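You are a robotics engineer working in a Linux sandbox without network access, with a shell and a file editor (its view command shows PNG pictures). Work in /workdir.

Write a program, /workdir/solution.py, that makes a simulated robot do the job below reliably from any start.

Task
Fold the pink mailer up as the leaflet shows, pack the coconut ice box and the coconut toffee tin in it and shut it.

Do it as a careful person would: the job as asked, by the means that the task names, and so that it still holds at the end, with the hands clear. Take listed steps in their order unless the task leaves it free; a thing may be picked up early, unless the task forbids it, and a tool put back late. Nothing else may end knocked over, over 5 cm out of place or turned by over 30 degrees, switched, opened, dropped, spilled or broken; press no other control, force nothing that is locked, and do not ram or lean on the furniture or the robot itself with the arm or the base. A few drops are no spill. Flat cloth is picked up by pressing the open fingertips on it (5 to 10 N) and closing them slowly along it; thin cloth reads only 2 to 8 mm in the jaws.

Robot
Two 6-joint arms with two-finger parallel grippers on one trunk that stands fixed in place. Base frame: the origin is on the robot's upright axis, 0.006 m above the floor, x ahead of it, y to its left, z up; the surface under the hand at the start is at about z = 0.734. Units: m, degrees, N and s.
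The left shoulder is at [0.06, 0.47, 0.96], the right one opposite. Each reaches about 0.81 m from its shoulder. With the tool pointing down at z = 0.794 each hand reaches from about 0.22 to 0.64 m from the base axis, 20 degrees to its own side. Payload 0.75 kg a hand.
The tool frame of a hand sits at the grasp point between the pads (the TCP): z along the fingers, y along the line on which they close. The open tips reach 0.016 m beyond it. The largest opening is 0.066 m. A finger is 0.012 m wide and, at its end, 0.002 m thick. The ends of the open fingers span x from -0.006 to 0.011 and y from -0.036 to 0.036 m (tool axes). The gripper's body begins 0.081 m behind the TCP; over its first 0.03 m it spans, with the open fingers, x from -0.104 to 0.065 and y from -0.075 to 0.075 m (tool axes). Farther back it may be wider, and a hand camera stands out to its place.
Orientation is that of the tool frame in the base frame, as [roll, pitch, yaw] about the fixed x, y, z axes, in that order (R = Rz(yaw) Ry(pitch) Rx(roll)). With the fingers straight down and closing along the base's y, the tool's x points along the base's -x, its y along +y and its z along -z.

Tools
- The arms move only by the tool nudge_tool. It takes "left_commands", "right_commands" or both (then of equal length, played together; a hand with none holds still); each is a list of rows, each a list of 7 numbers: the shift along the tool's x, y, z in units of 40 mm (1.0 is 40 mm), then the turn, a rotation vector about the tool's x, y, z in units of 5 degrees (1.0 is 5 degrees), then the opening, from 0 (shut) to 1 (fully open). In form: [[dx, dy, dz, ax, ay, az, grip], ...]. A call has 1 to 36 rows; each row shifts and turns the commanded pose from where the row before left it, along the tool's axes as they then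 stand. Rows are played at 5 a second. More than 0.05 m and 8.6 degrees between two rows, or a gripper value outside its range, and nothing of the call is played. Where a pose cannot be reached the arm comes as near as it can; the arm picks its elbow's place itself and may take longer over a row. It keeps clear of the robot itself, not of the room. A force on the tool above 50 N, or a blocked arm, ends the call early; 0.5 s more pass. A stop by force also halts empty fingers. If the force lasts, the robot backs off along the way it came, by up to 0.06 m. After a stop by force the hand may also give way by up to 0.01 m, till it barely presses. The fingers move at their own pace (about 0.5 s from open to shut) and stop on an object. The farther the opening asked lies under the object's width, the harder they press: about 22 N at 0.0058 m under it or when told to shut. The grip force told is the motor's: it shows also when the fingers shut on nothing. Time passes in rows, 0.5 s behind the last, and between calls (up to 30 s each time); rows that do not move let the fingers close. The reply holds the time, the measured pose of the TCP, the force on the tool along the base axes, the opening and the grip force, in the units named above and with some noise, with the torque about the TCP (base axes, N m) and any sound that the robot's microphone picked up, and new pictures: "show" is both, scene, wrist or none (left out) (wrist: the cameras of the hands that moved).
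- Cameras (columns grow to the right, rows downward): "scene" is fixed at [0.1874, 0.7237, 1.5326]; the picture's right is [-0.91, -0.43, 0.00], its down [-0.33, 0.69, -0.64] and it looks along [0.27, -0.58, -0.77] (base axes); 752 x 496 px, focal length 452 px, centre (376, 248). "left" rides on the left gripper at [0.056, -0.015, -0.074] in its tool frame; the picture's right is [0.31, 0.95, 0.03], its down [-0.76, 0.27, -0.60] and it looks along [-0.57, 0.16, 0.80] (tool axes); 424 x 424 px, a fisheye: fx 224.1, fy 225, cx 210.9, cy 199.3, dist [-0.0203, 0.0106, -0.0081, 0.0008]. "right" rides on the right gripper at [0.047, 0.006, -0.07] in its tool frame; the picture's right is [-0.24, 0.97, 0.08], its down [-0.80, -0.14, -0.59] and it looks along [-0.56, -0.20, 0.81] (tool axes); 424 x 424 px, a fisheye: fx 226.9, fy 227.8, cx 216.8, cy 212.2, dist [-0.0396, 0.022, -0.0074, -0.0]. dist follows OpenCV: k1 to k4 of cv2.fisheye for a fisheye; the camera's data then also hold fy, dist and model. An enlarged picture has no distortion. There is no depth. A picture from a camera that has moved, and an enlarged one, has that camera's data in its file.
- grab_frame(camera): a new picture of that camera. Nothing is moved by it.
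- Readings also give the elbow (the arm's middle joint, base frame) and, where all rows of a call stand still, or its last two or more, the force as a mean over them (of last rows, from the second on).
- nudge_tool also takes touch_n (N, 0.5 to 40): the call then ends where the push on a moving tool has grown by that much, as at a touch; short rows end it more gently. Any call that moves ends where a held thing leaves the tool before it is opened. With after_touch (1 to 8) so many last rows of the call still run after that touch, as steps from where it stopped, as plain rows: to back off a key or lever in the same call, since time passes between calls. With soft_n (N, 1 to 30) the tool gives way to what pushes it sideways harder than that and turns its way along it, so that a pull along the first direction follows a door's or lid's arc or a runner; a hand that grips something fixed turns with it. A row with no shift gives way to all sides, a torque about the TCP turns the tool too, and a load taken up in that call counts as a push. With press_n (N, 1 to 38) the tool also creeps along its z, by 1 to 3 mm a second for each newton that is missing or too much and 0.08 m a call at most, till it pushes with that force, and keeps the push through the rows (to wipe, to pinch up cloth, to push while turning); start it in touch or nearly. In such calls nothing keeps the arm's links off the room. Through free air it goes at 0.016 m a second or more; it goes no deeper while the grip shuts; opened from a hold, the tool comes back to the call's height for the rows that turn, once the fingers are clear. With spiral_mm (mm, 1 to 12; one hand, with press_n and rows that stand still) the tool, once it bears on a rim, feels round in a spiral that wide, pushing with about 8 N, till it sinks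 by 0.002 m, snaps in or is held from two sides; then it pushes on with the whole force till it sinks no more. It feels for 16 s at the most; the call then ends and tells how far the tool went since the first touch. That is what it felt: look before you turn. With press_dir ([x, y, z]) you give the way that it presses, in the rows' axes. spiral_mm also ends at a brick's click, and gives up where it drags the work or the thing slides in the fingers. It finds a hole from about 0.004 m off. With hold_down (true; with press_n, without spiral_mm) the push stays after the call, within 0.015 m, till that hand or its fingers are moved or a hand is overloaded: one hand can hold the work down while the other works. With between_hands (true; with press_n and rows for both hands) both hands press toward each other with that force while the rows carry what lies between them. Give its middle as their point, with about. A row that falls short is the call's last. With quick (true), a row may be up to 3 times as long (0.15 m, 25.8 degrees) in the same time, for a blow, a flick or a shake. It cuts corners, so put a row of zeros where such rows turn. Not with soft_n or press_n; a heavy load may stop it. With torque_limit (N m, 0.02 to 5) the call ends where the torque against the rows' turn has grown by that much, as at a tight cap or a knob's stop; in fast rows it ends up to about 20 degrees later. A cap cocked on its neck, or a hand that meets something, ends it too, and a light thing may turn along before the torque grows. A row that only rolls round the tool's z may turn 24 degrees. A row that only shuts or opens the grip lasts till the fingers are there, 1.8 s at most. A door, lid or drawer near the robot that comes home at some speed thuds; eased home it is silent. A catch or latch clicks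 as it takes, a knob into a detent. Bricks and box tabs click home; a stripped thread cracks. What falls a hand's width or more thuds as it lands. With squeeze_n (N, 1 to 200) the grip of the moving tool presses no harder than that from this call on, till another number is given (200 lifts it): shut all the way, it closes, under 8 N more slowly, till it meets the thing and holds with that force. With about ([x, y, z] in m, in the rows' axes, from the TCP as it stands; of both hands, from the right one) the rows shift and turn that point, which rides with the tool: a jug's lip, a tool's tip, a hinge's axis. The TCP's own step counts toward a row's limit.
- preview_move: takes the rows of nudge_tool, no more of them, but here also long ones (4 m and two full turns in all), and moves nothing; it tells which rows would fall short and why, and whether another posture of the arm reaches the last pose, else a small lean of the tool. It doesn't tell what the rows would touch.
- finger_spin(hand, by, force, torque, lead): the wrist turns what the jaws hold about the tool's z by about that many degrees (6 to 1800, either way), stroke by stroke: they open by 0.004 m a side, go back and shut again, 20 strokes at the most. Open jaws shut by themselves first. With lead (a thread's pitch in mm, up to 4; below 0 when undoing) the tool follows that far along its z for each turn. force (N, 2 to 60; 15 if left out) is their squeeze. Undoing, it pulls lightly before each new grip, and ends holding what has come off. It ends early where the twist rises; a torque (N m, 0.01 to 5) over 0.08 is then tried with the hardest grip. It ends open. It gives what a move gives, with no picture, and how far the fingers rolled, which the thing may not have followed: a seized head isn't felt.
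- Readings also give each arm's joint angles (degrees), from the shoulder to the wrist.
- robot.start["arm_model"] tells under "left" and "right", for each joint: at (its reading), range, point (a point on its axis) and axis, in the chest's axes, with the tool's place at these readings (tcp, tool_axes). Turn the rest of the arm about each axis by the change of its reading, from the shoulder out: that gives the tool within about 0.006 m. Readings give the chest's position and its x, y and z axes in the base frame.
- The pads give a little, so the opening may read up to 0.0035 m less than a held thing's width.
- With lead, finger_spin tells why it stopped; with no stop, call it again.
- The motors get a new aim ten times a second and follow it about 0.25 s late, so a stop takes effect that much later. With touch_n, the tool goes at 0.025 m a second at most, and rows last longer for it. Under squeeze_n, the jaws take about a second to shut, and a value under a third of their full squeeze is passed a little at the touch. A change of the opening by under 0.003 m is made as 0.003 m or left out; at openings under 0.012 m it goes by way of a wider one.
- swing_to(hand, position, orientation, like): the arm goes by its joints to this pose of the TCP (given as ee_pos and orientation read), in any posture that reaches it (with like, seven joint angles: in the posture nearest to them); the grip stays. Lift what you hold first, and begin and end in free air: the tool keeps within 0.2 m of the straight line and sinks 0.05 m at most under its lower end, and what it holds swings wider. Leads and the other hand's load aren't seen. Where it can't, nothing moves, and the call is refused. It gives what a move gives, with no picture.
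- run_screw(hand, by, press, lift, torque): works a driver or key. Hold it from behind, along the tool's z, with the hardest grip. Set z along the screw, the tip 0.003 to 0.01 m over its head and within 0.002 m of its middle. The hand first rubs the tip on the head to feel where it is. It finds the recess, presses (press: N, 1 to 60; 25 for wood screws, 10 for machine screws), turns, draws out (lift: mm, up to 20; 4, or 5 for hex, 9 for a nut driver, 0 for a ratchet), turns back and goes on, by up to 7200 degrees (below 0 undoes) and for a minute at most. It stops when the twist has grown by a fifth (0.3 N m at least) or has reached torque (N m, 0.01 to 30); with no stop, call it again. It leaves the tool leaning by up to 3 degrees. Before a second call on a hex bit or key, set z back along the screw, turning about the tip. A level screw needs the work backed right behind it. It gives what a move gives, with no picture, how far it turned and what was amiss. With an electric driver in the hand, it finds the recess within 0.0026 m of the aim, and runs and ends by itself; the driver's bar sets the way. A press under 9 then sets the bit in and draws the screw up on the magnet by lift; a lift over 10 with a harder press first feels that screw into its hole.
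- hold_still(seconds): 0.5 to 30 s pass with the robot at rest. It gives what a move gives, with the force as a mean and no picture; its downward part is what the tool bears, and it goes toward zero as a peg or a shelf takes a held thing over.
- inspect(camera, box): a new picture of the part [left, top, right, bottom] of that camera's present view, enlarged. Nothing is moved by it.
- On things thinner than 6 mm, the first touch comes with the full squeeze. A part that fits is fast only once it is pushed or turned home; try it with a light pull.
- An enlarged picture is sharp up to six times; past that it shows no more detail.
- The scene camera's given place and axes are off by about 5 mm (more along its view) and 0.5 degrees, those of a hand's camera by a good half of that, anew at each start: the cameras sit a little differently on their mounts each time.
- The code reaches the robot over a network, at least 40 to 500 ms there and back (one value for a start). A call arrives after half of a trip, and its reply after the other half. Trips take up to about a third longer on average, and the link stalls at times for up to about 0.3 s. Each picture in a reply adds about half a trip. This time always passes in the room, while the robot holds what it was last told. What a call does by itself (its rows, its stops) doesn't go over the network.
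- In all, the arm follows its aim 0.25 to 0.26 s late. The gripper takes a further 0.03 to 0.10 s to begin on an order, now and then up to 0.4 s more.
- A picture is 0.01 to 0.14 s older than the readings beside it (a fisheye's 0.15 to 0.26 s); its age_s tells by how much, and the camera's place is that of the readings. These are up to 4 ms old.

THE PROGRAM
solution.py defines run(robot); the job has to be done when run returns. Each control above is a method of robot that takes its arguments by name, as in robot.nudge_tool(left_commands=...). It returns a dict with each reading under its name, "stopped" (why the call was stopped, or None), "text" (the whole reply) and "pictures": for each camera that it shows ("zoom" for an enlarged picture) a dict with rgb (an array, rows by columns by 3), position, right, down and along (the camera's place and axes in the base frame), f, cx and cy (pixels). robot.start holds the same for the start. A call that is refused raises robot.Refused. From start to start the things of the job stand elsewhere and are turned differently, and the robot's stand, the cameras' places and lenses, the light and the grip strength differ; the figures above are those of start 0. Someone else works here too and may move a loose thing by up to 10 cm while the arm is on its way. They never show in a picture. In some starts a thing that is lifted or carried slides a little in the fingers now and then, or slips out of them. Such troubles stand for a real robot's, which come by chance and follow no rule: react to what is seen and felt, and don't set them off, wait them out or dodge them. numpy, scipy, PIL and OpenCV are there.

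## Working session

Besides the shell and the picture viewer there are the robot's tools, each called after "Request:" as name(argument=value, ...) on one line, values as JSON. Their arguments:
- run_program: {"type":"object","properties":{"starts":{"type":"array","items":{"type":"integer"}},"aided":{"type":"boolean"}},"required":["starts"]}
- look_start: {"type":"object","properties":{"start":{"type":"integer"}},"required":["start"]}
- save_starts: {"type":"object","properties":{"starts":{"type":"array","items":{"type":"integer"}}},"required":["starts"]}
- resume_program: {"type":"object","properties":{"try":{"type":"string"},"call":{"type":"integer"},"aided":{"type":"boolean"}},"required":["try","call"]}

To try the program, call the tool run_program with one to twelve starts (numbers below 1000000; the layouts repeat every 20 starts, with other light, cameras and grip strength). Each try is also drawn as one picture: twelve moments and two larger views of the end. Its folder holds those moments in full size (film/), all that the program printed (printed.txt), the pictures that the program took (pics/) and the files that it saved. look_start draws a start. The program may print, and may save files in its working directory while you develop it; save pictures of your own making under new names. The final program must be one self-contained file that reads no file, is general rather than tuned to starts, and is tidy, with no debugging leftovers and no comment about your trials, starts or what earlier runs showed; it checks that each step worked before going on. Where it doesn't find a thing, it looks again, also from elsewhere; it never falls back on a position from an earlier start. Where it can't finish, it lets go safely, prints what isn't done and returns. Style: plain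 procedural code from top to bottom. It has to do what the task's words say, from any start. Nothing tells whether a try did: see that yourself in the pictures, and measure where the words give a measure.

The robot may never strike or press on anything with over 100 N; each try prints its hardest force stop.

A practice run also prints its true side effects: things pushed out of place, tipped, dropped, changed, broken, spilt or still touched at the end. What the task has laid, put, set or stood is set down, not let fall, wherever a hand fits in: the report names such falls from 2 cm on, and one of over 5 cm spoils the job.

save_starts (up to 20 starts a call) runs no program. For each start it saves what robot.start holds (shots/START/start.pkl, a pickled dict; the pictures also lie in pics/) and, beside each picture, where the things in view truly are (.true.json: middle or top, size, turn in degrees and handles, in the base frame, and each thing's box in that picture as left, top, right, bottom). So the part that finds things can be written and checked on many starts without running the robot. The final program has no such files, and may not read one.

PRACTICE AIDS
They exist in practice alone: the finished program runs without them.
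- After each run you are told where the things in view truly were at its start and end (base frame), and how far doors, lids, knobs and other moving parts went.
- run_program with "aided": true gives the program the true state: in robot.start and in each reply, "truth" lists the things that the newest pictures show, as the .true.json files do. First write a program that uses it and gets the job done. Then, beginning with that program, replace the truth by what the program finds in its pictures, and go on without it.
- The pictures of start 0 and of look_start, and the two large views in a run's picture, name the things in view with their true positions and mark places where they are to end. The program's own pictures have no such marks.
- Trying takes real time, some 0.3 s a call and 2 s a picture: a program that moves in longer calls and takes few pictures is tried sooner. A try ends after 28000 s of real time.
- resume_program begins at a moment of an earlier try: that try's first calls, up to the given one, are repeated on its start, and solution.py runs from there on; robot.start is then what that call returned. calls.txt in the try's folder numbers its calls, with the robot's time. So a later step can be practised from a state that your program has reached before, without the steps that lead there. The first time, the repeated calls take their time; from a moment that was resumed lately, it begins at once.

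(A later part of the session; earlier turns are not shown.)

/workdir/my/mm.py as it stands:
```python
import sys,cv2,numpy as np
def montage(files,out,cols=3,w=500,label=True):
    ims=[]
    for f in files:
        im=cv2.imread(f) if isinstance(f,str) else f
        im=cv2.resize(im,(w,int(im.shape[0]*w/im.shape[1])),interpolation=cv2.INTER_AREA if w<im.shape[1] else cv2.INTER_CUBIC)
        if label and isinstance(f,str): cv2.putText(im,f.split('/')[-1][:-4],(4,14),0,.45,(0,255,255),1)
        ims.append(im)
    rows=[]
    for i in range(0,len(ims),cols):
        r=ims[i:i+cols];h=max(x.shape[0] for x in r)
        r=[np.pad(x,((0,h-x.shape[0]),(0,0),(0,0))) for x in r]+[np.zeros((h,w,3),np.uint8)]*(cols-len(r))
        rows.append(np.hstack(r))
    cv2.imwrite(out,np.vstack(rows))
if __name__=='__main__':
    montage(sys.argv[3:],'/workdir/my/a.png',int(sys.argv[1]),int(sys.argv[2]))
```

View /workdir/my/a.png

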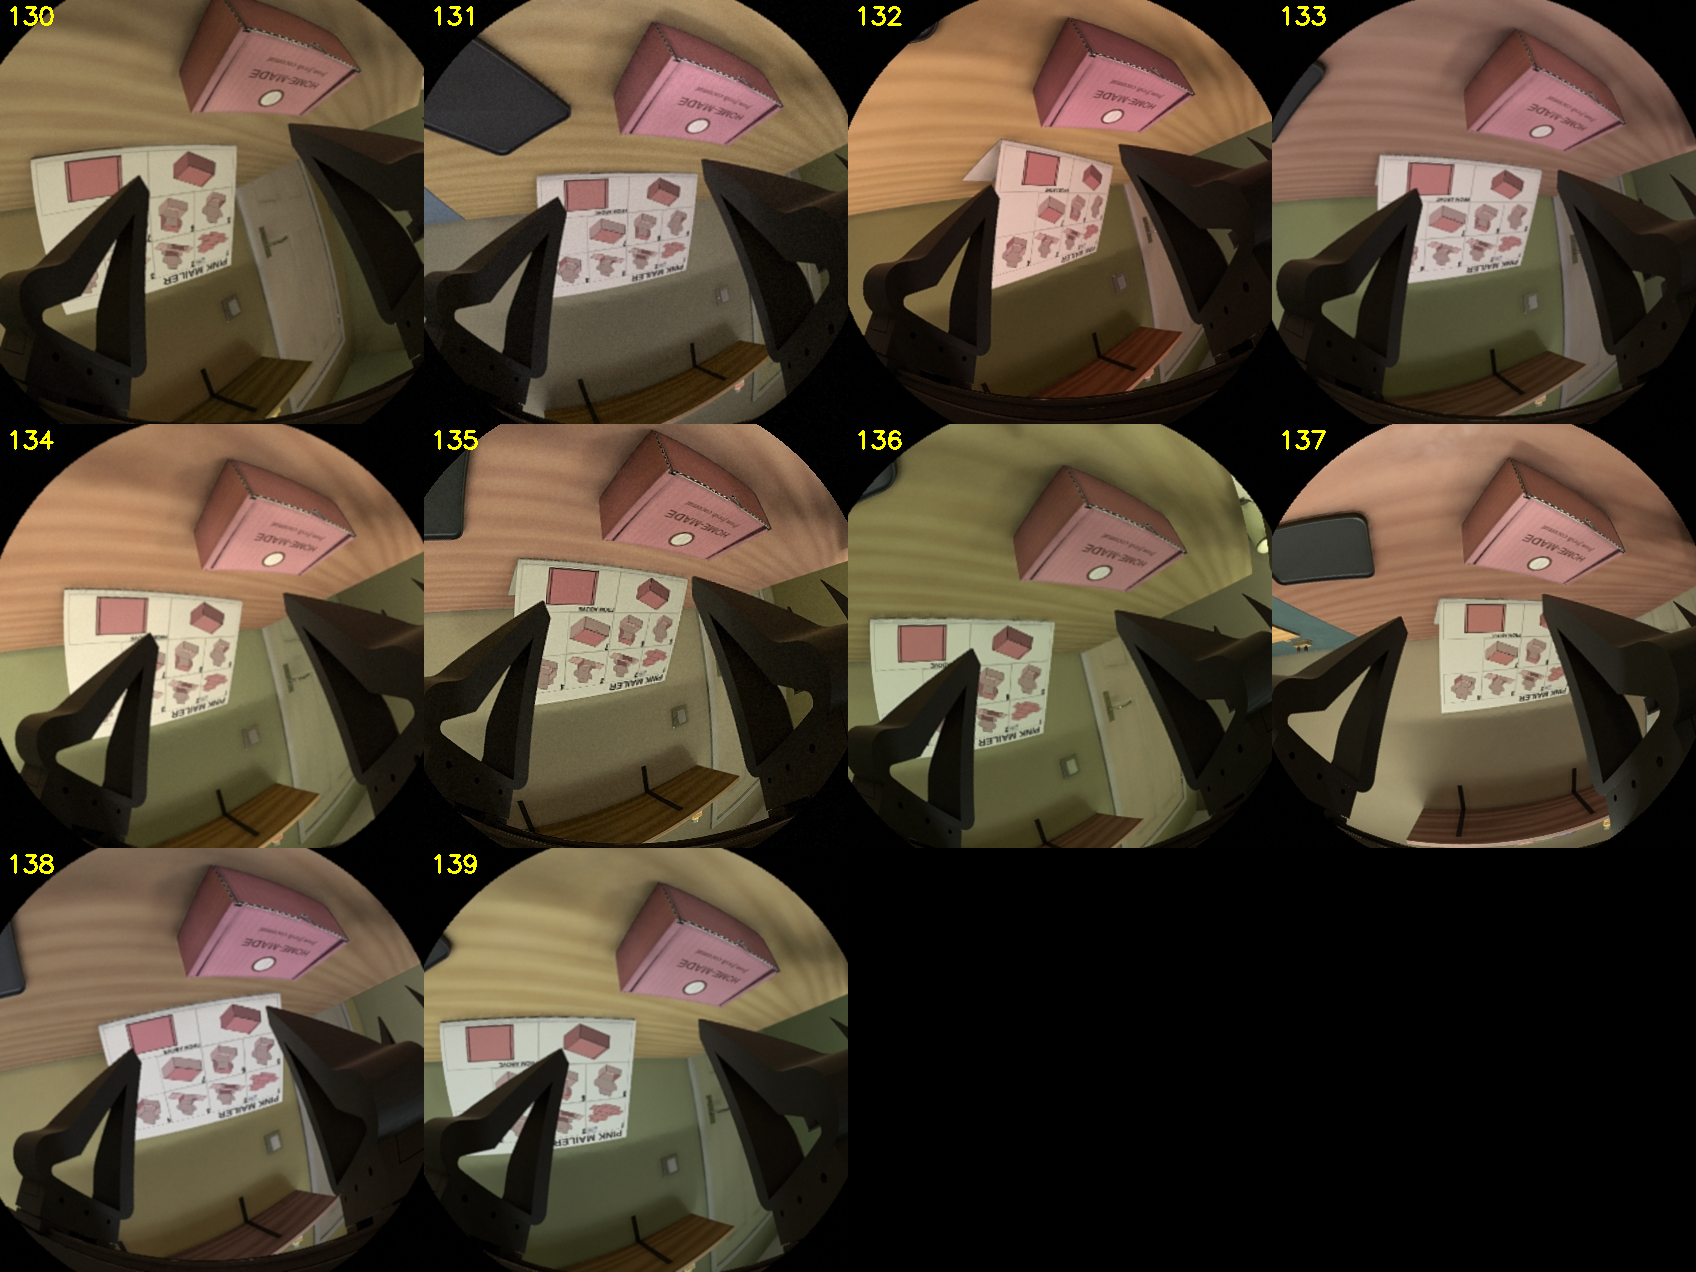

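View /workdir/runs/098_start137/film.png

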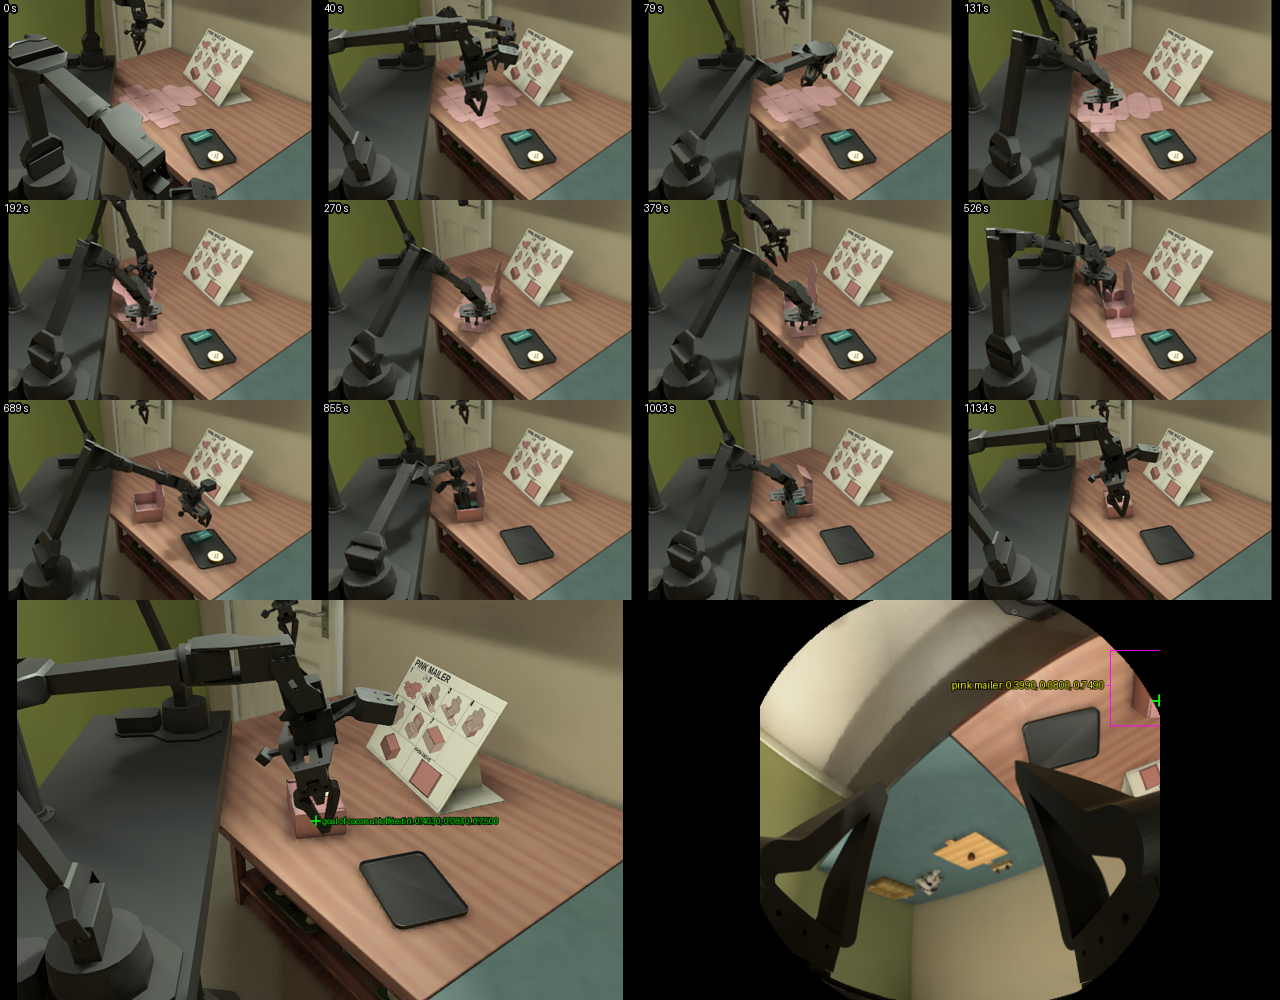

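```bash
cd /workdir && python3 my/mm.py 5 340 $(ls runs/098_start137/pics/*.png | awk -F/ '{n=substr($NF,1,3)+0; if(n>=383 && n<=481) print}')
```

```text
(no output)
```

View /workdir/my/a.png

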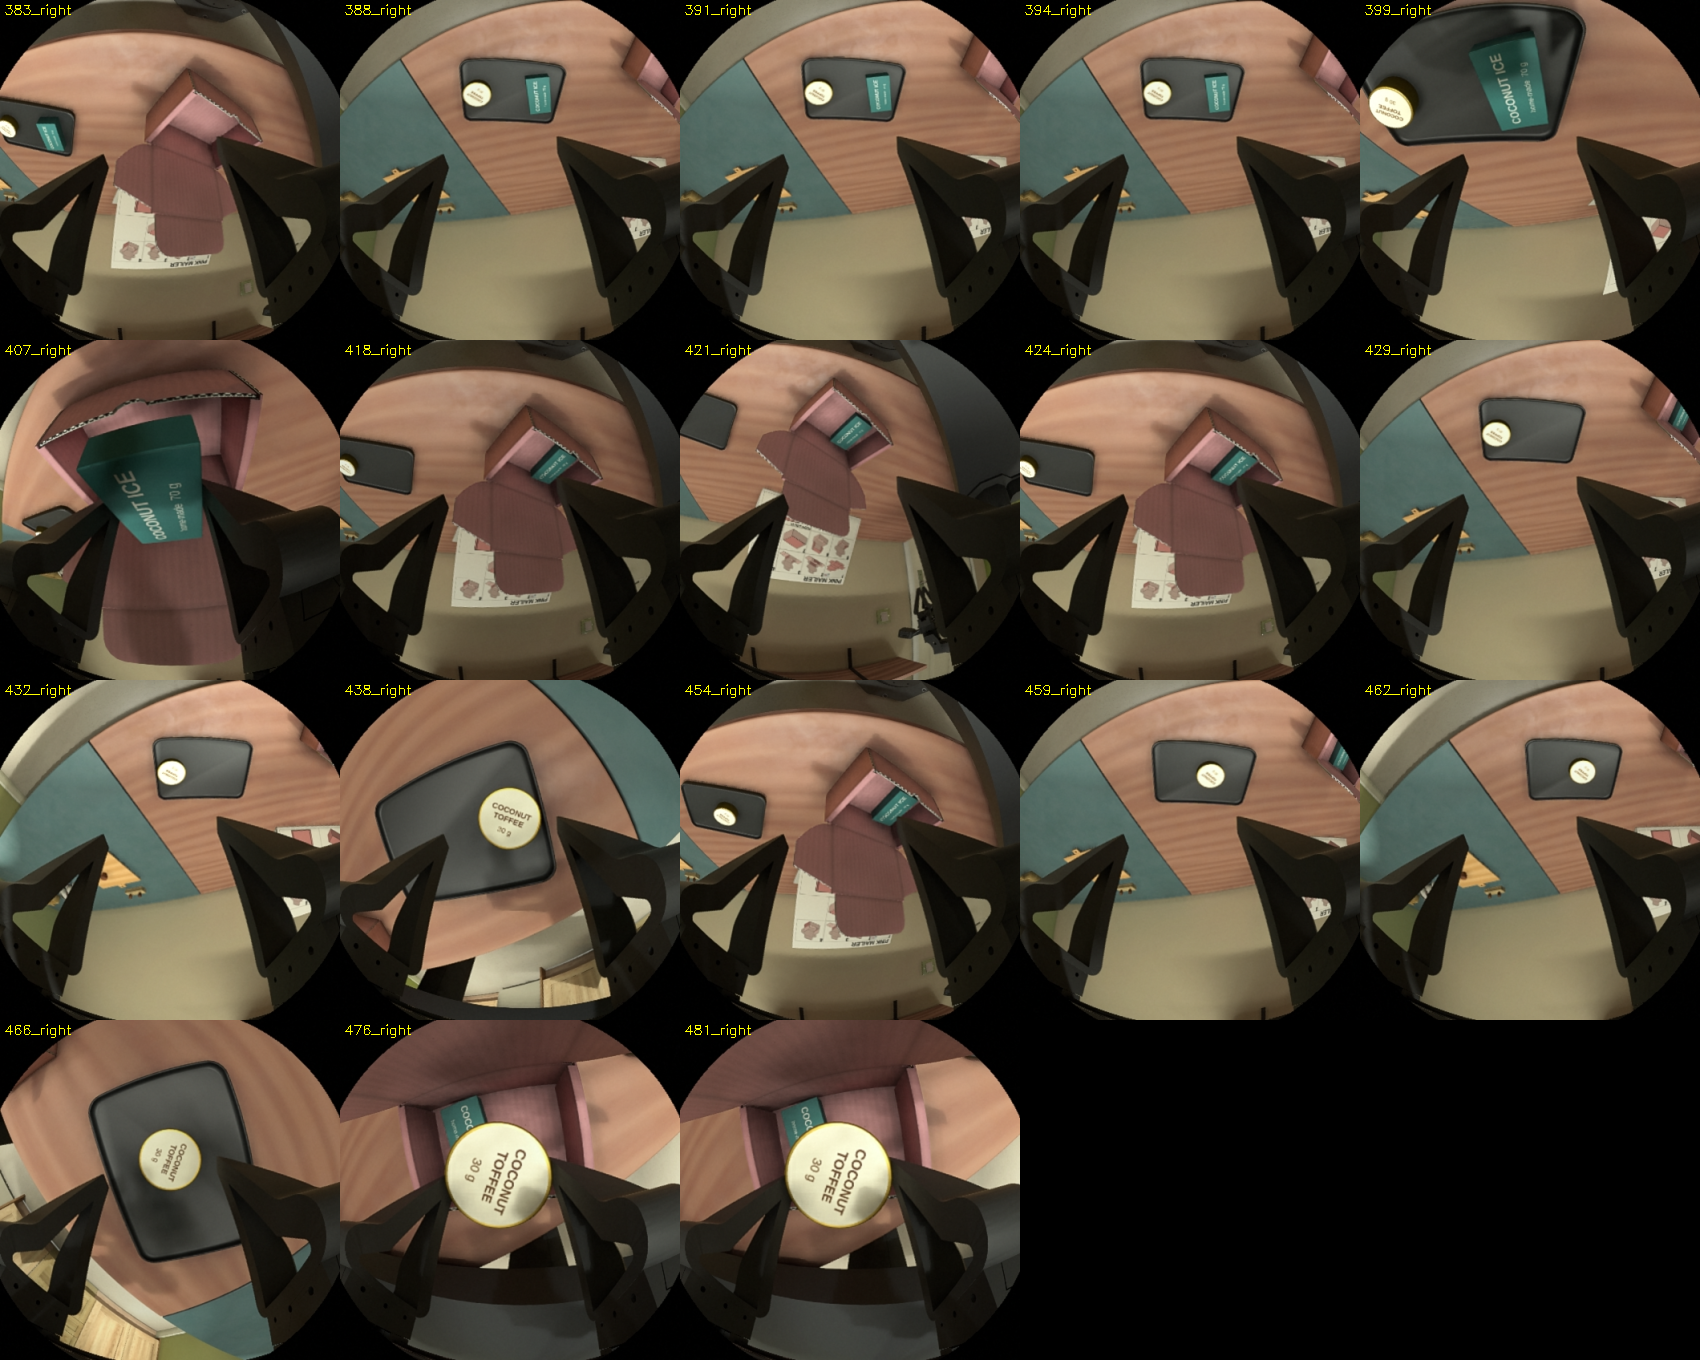

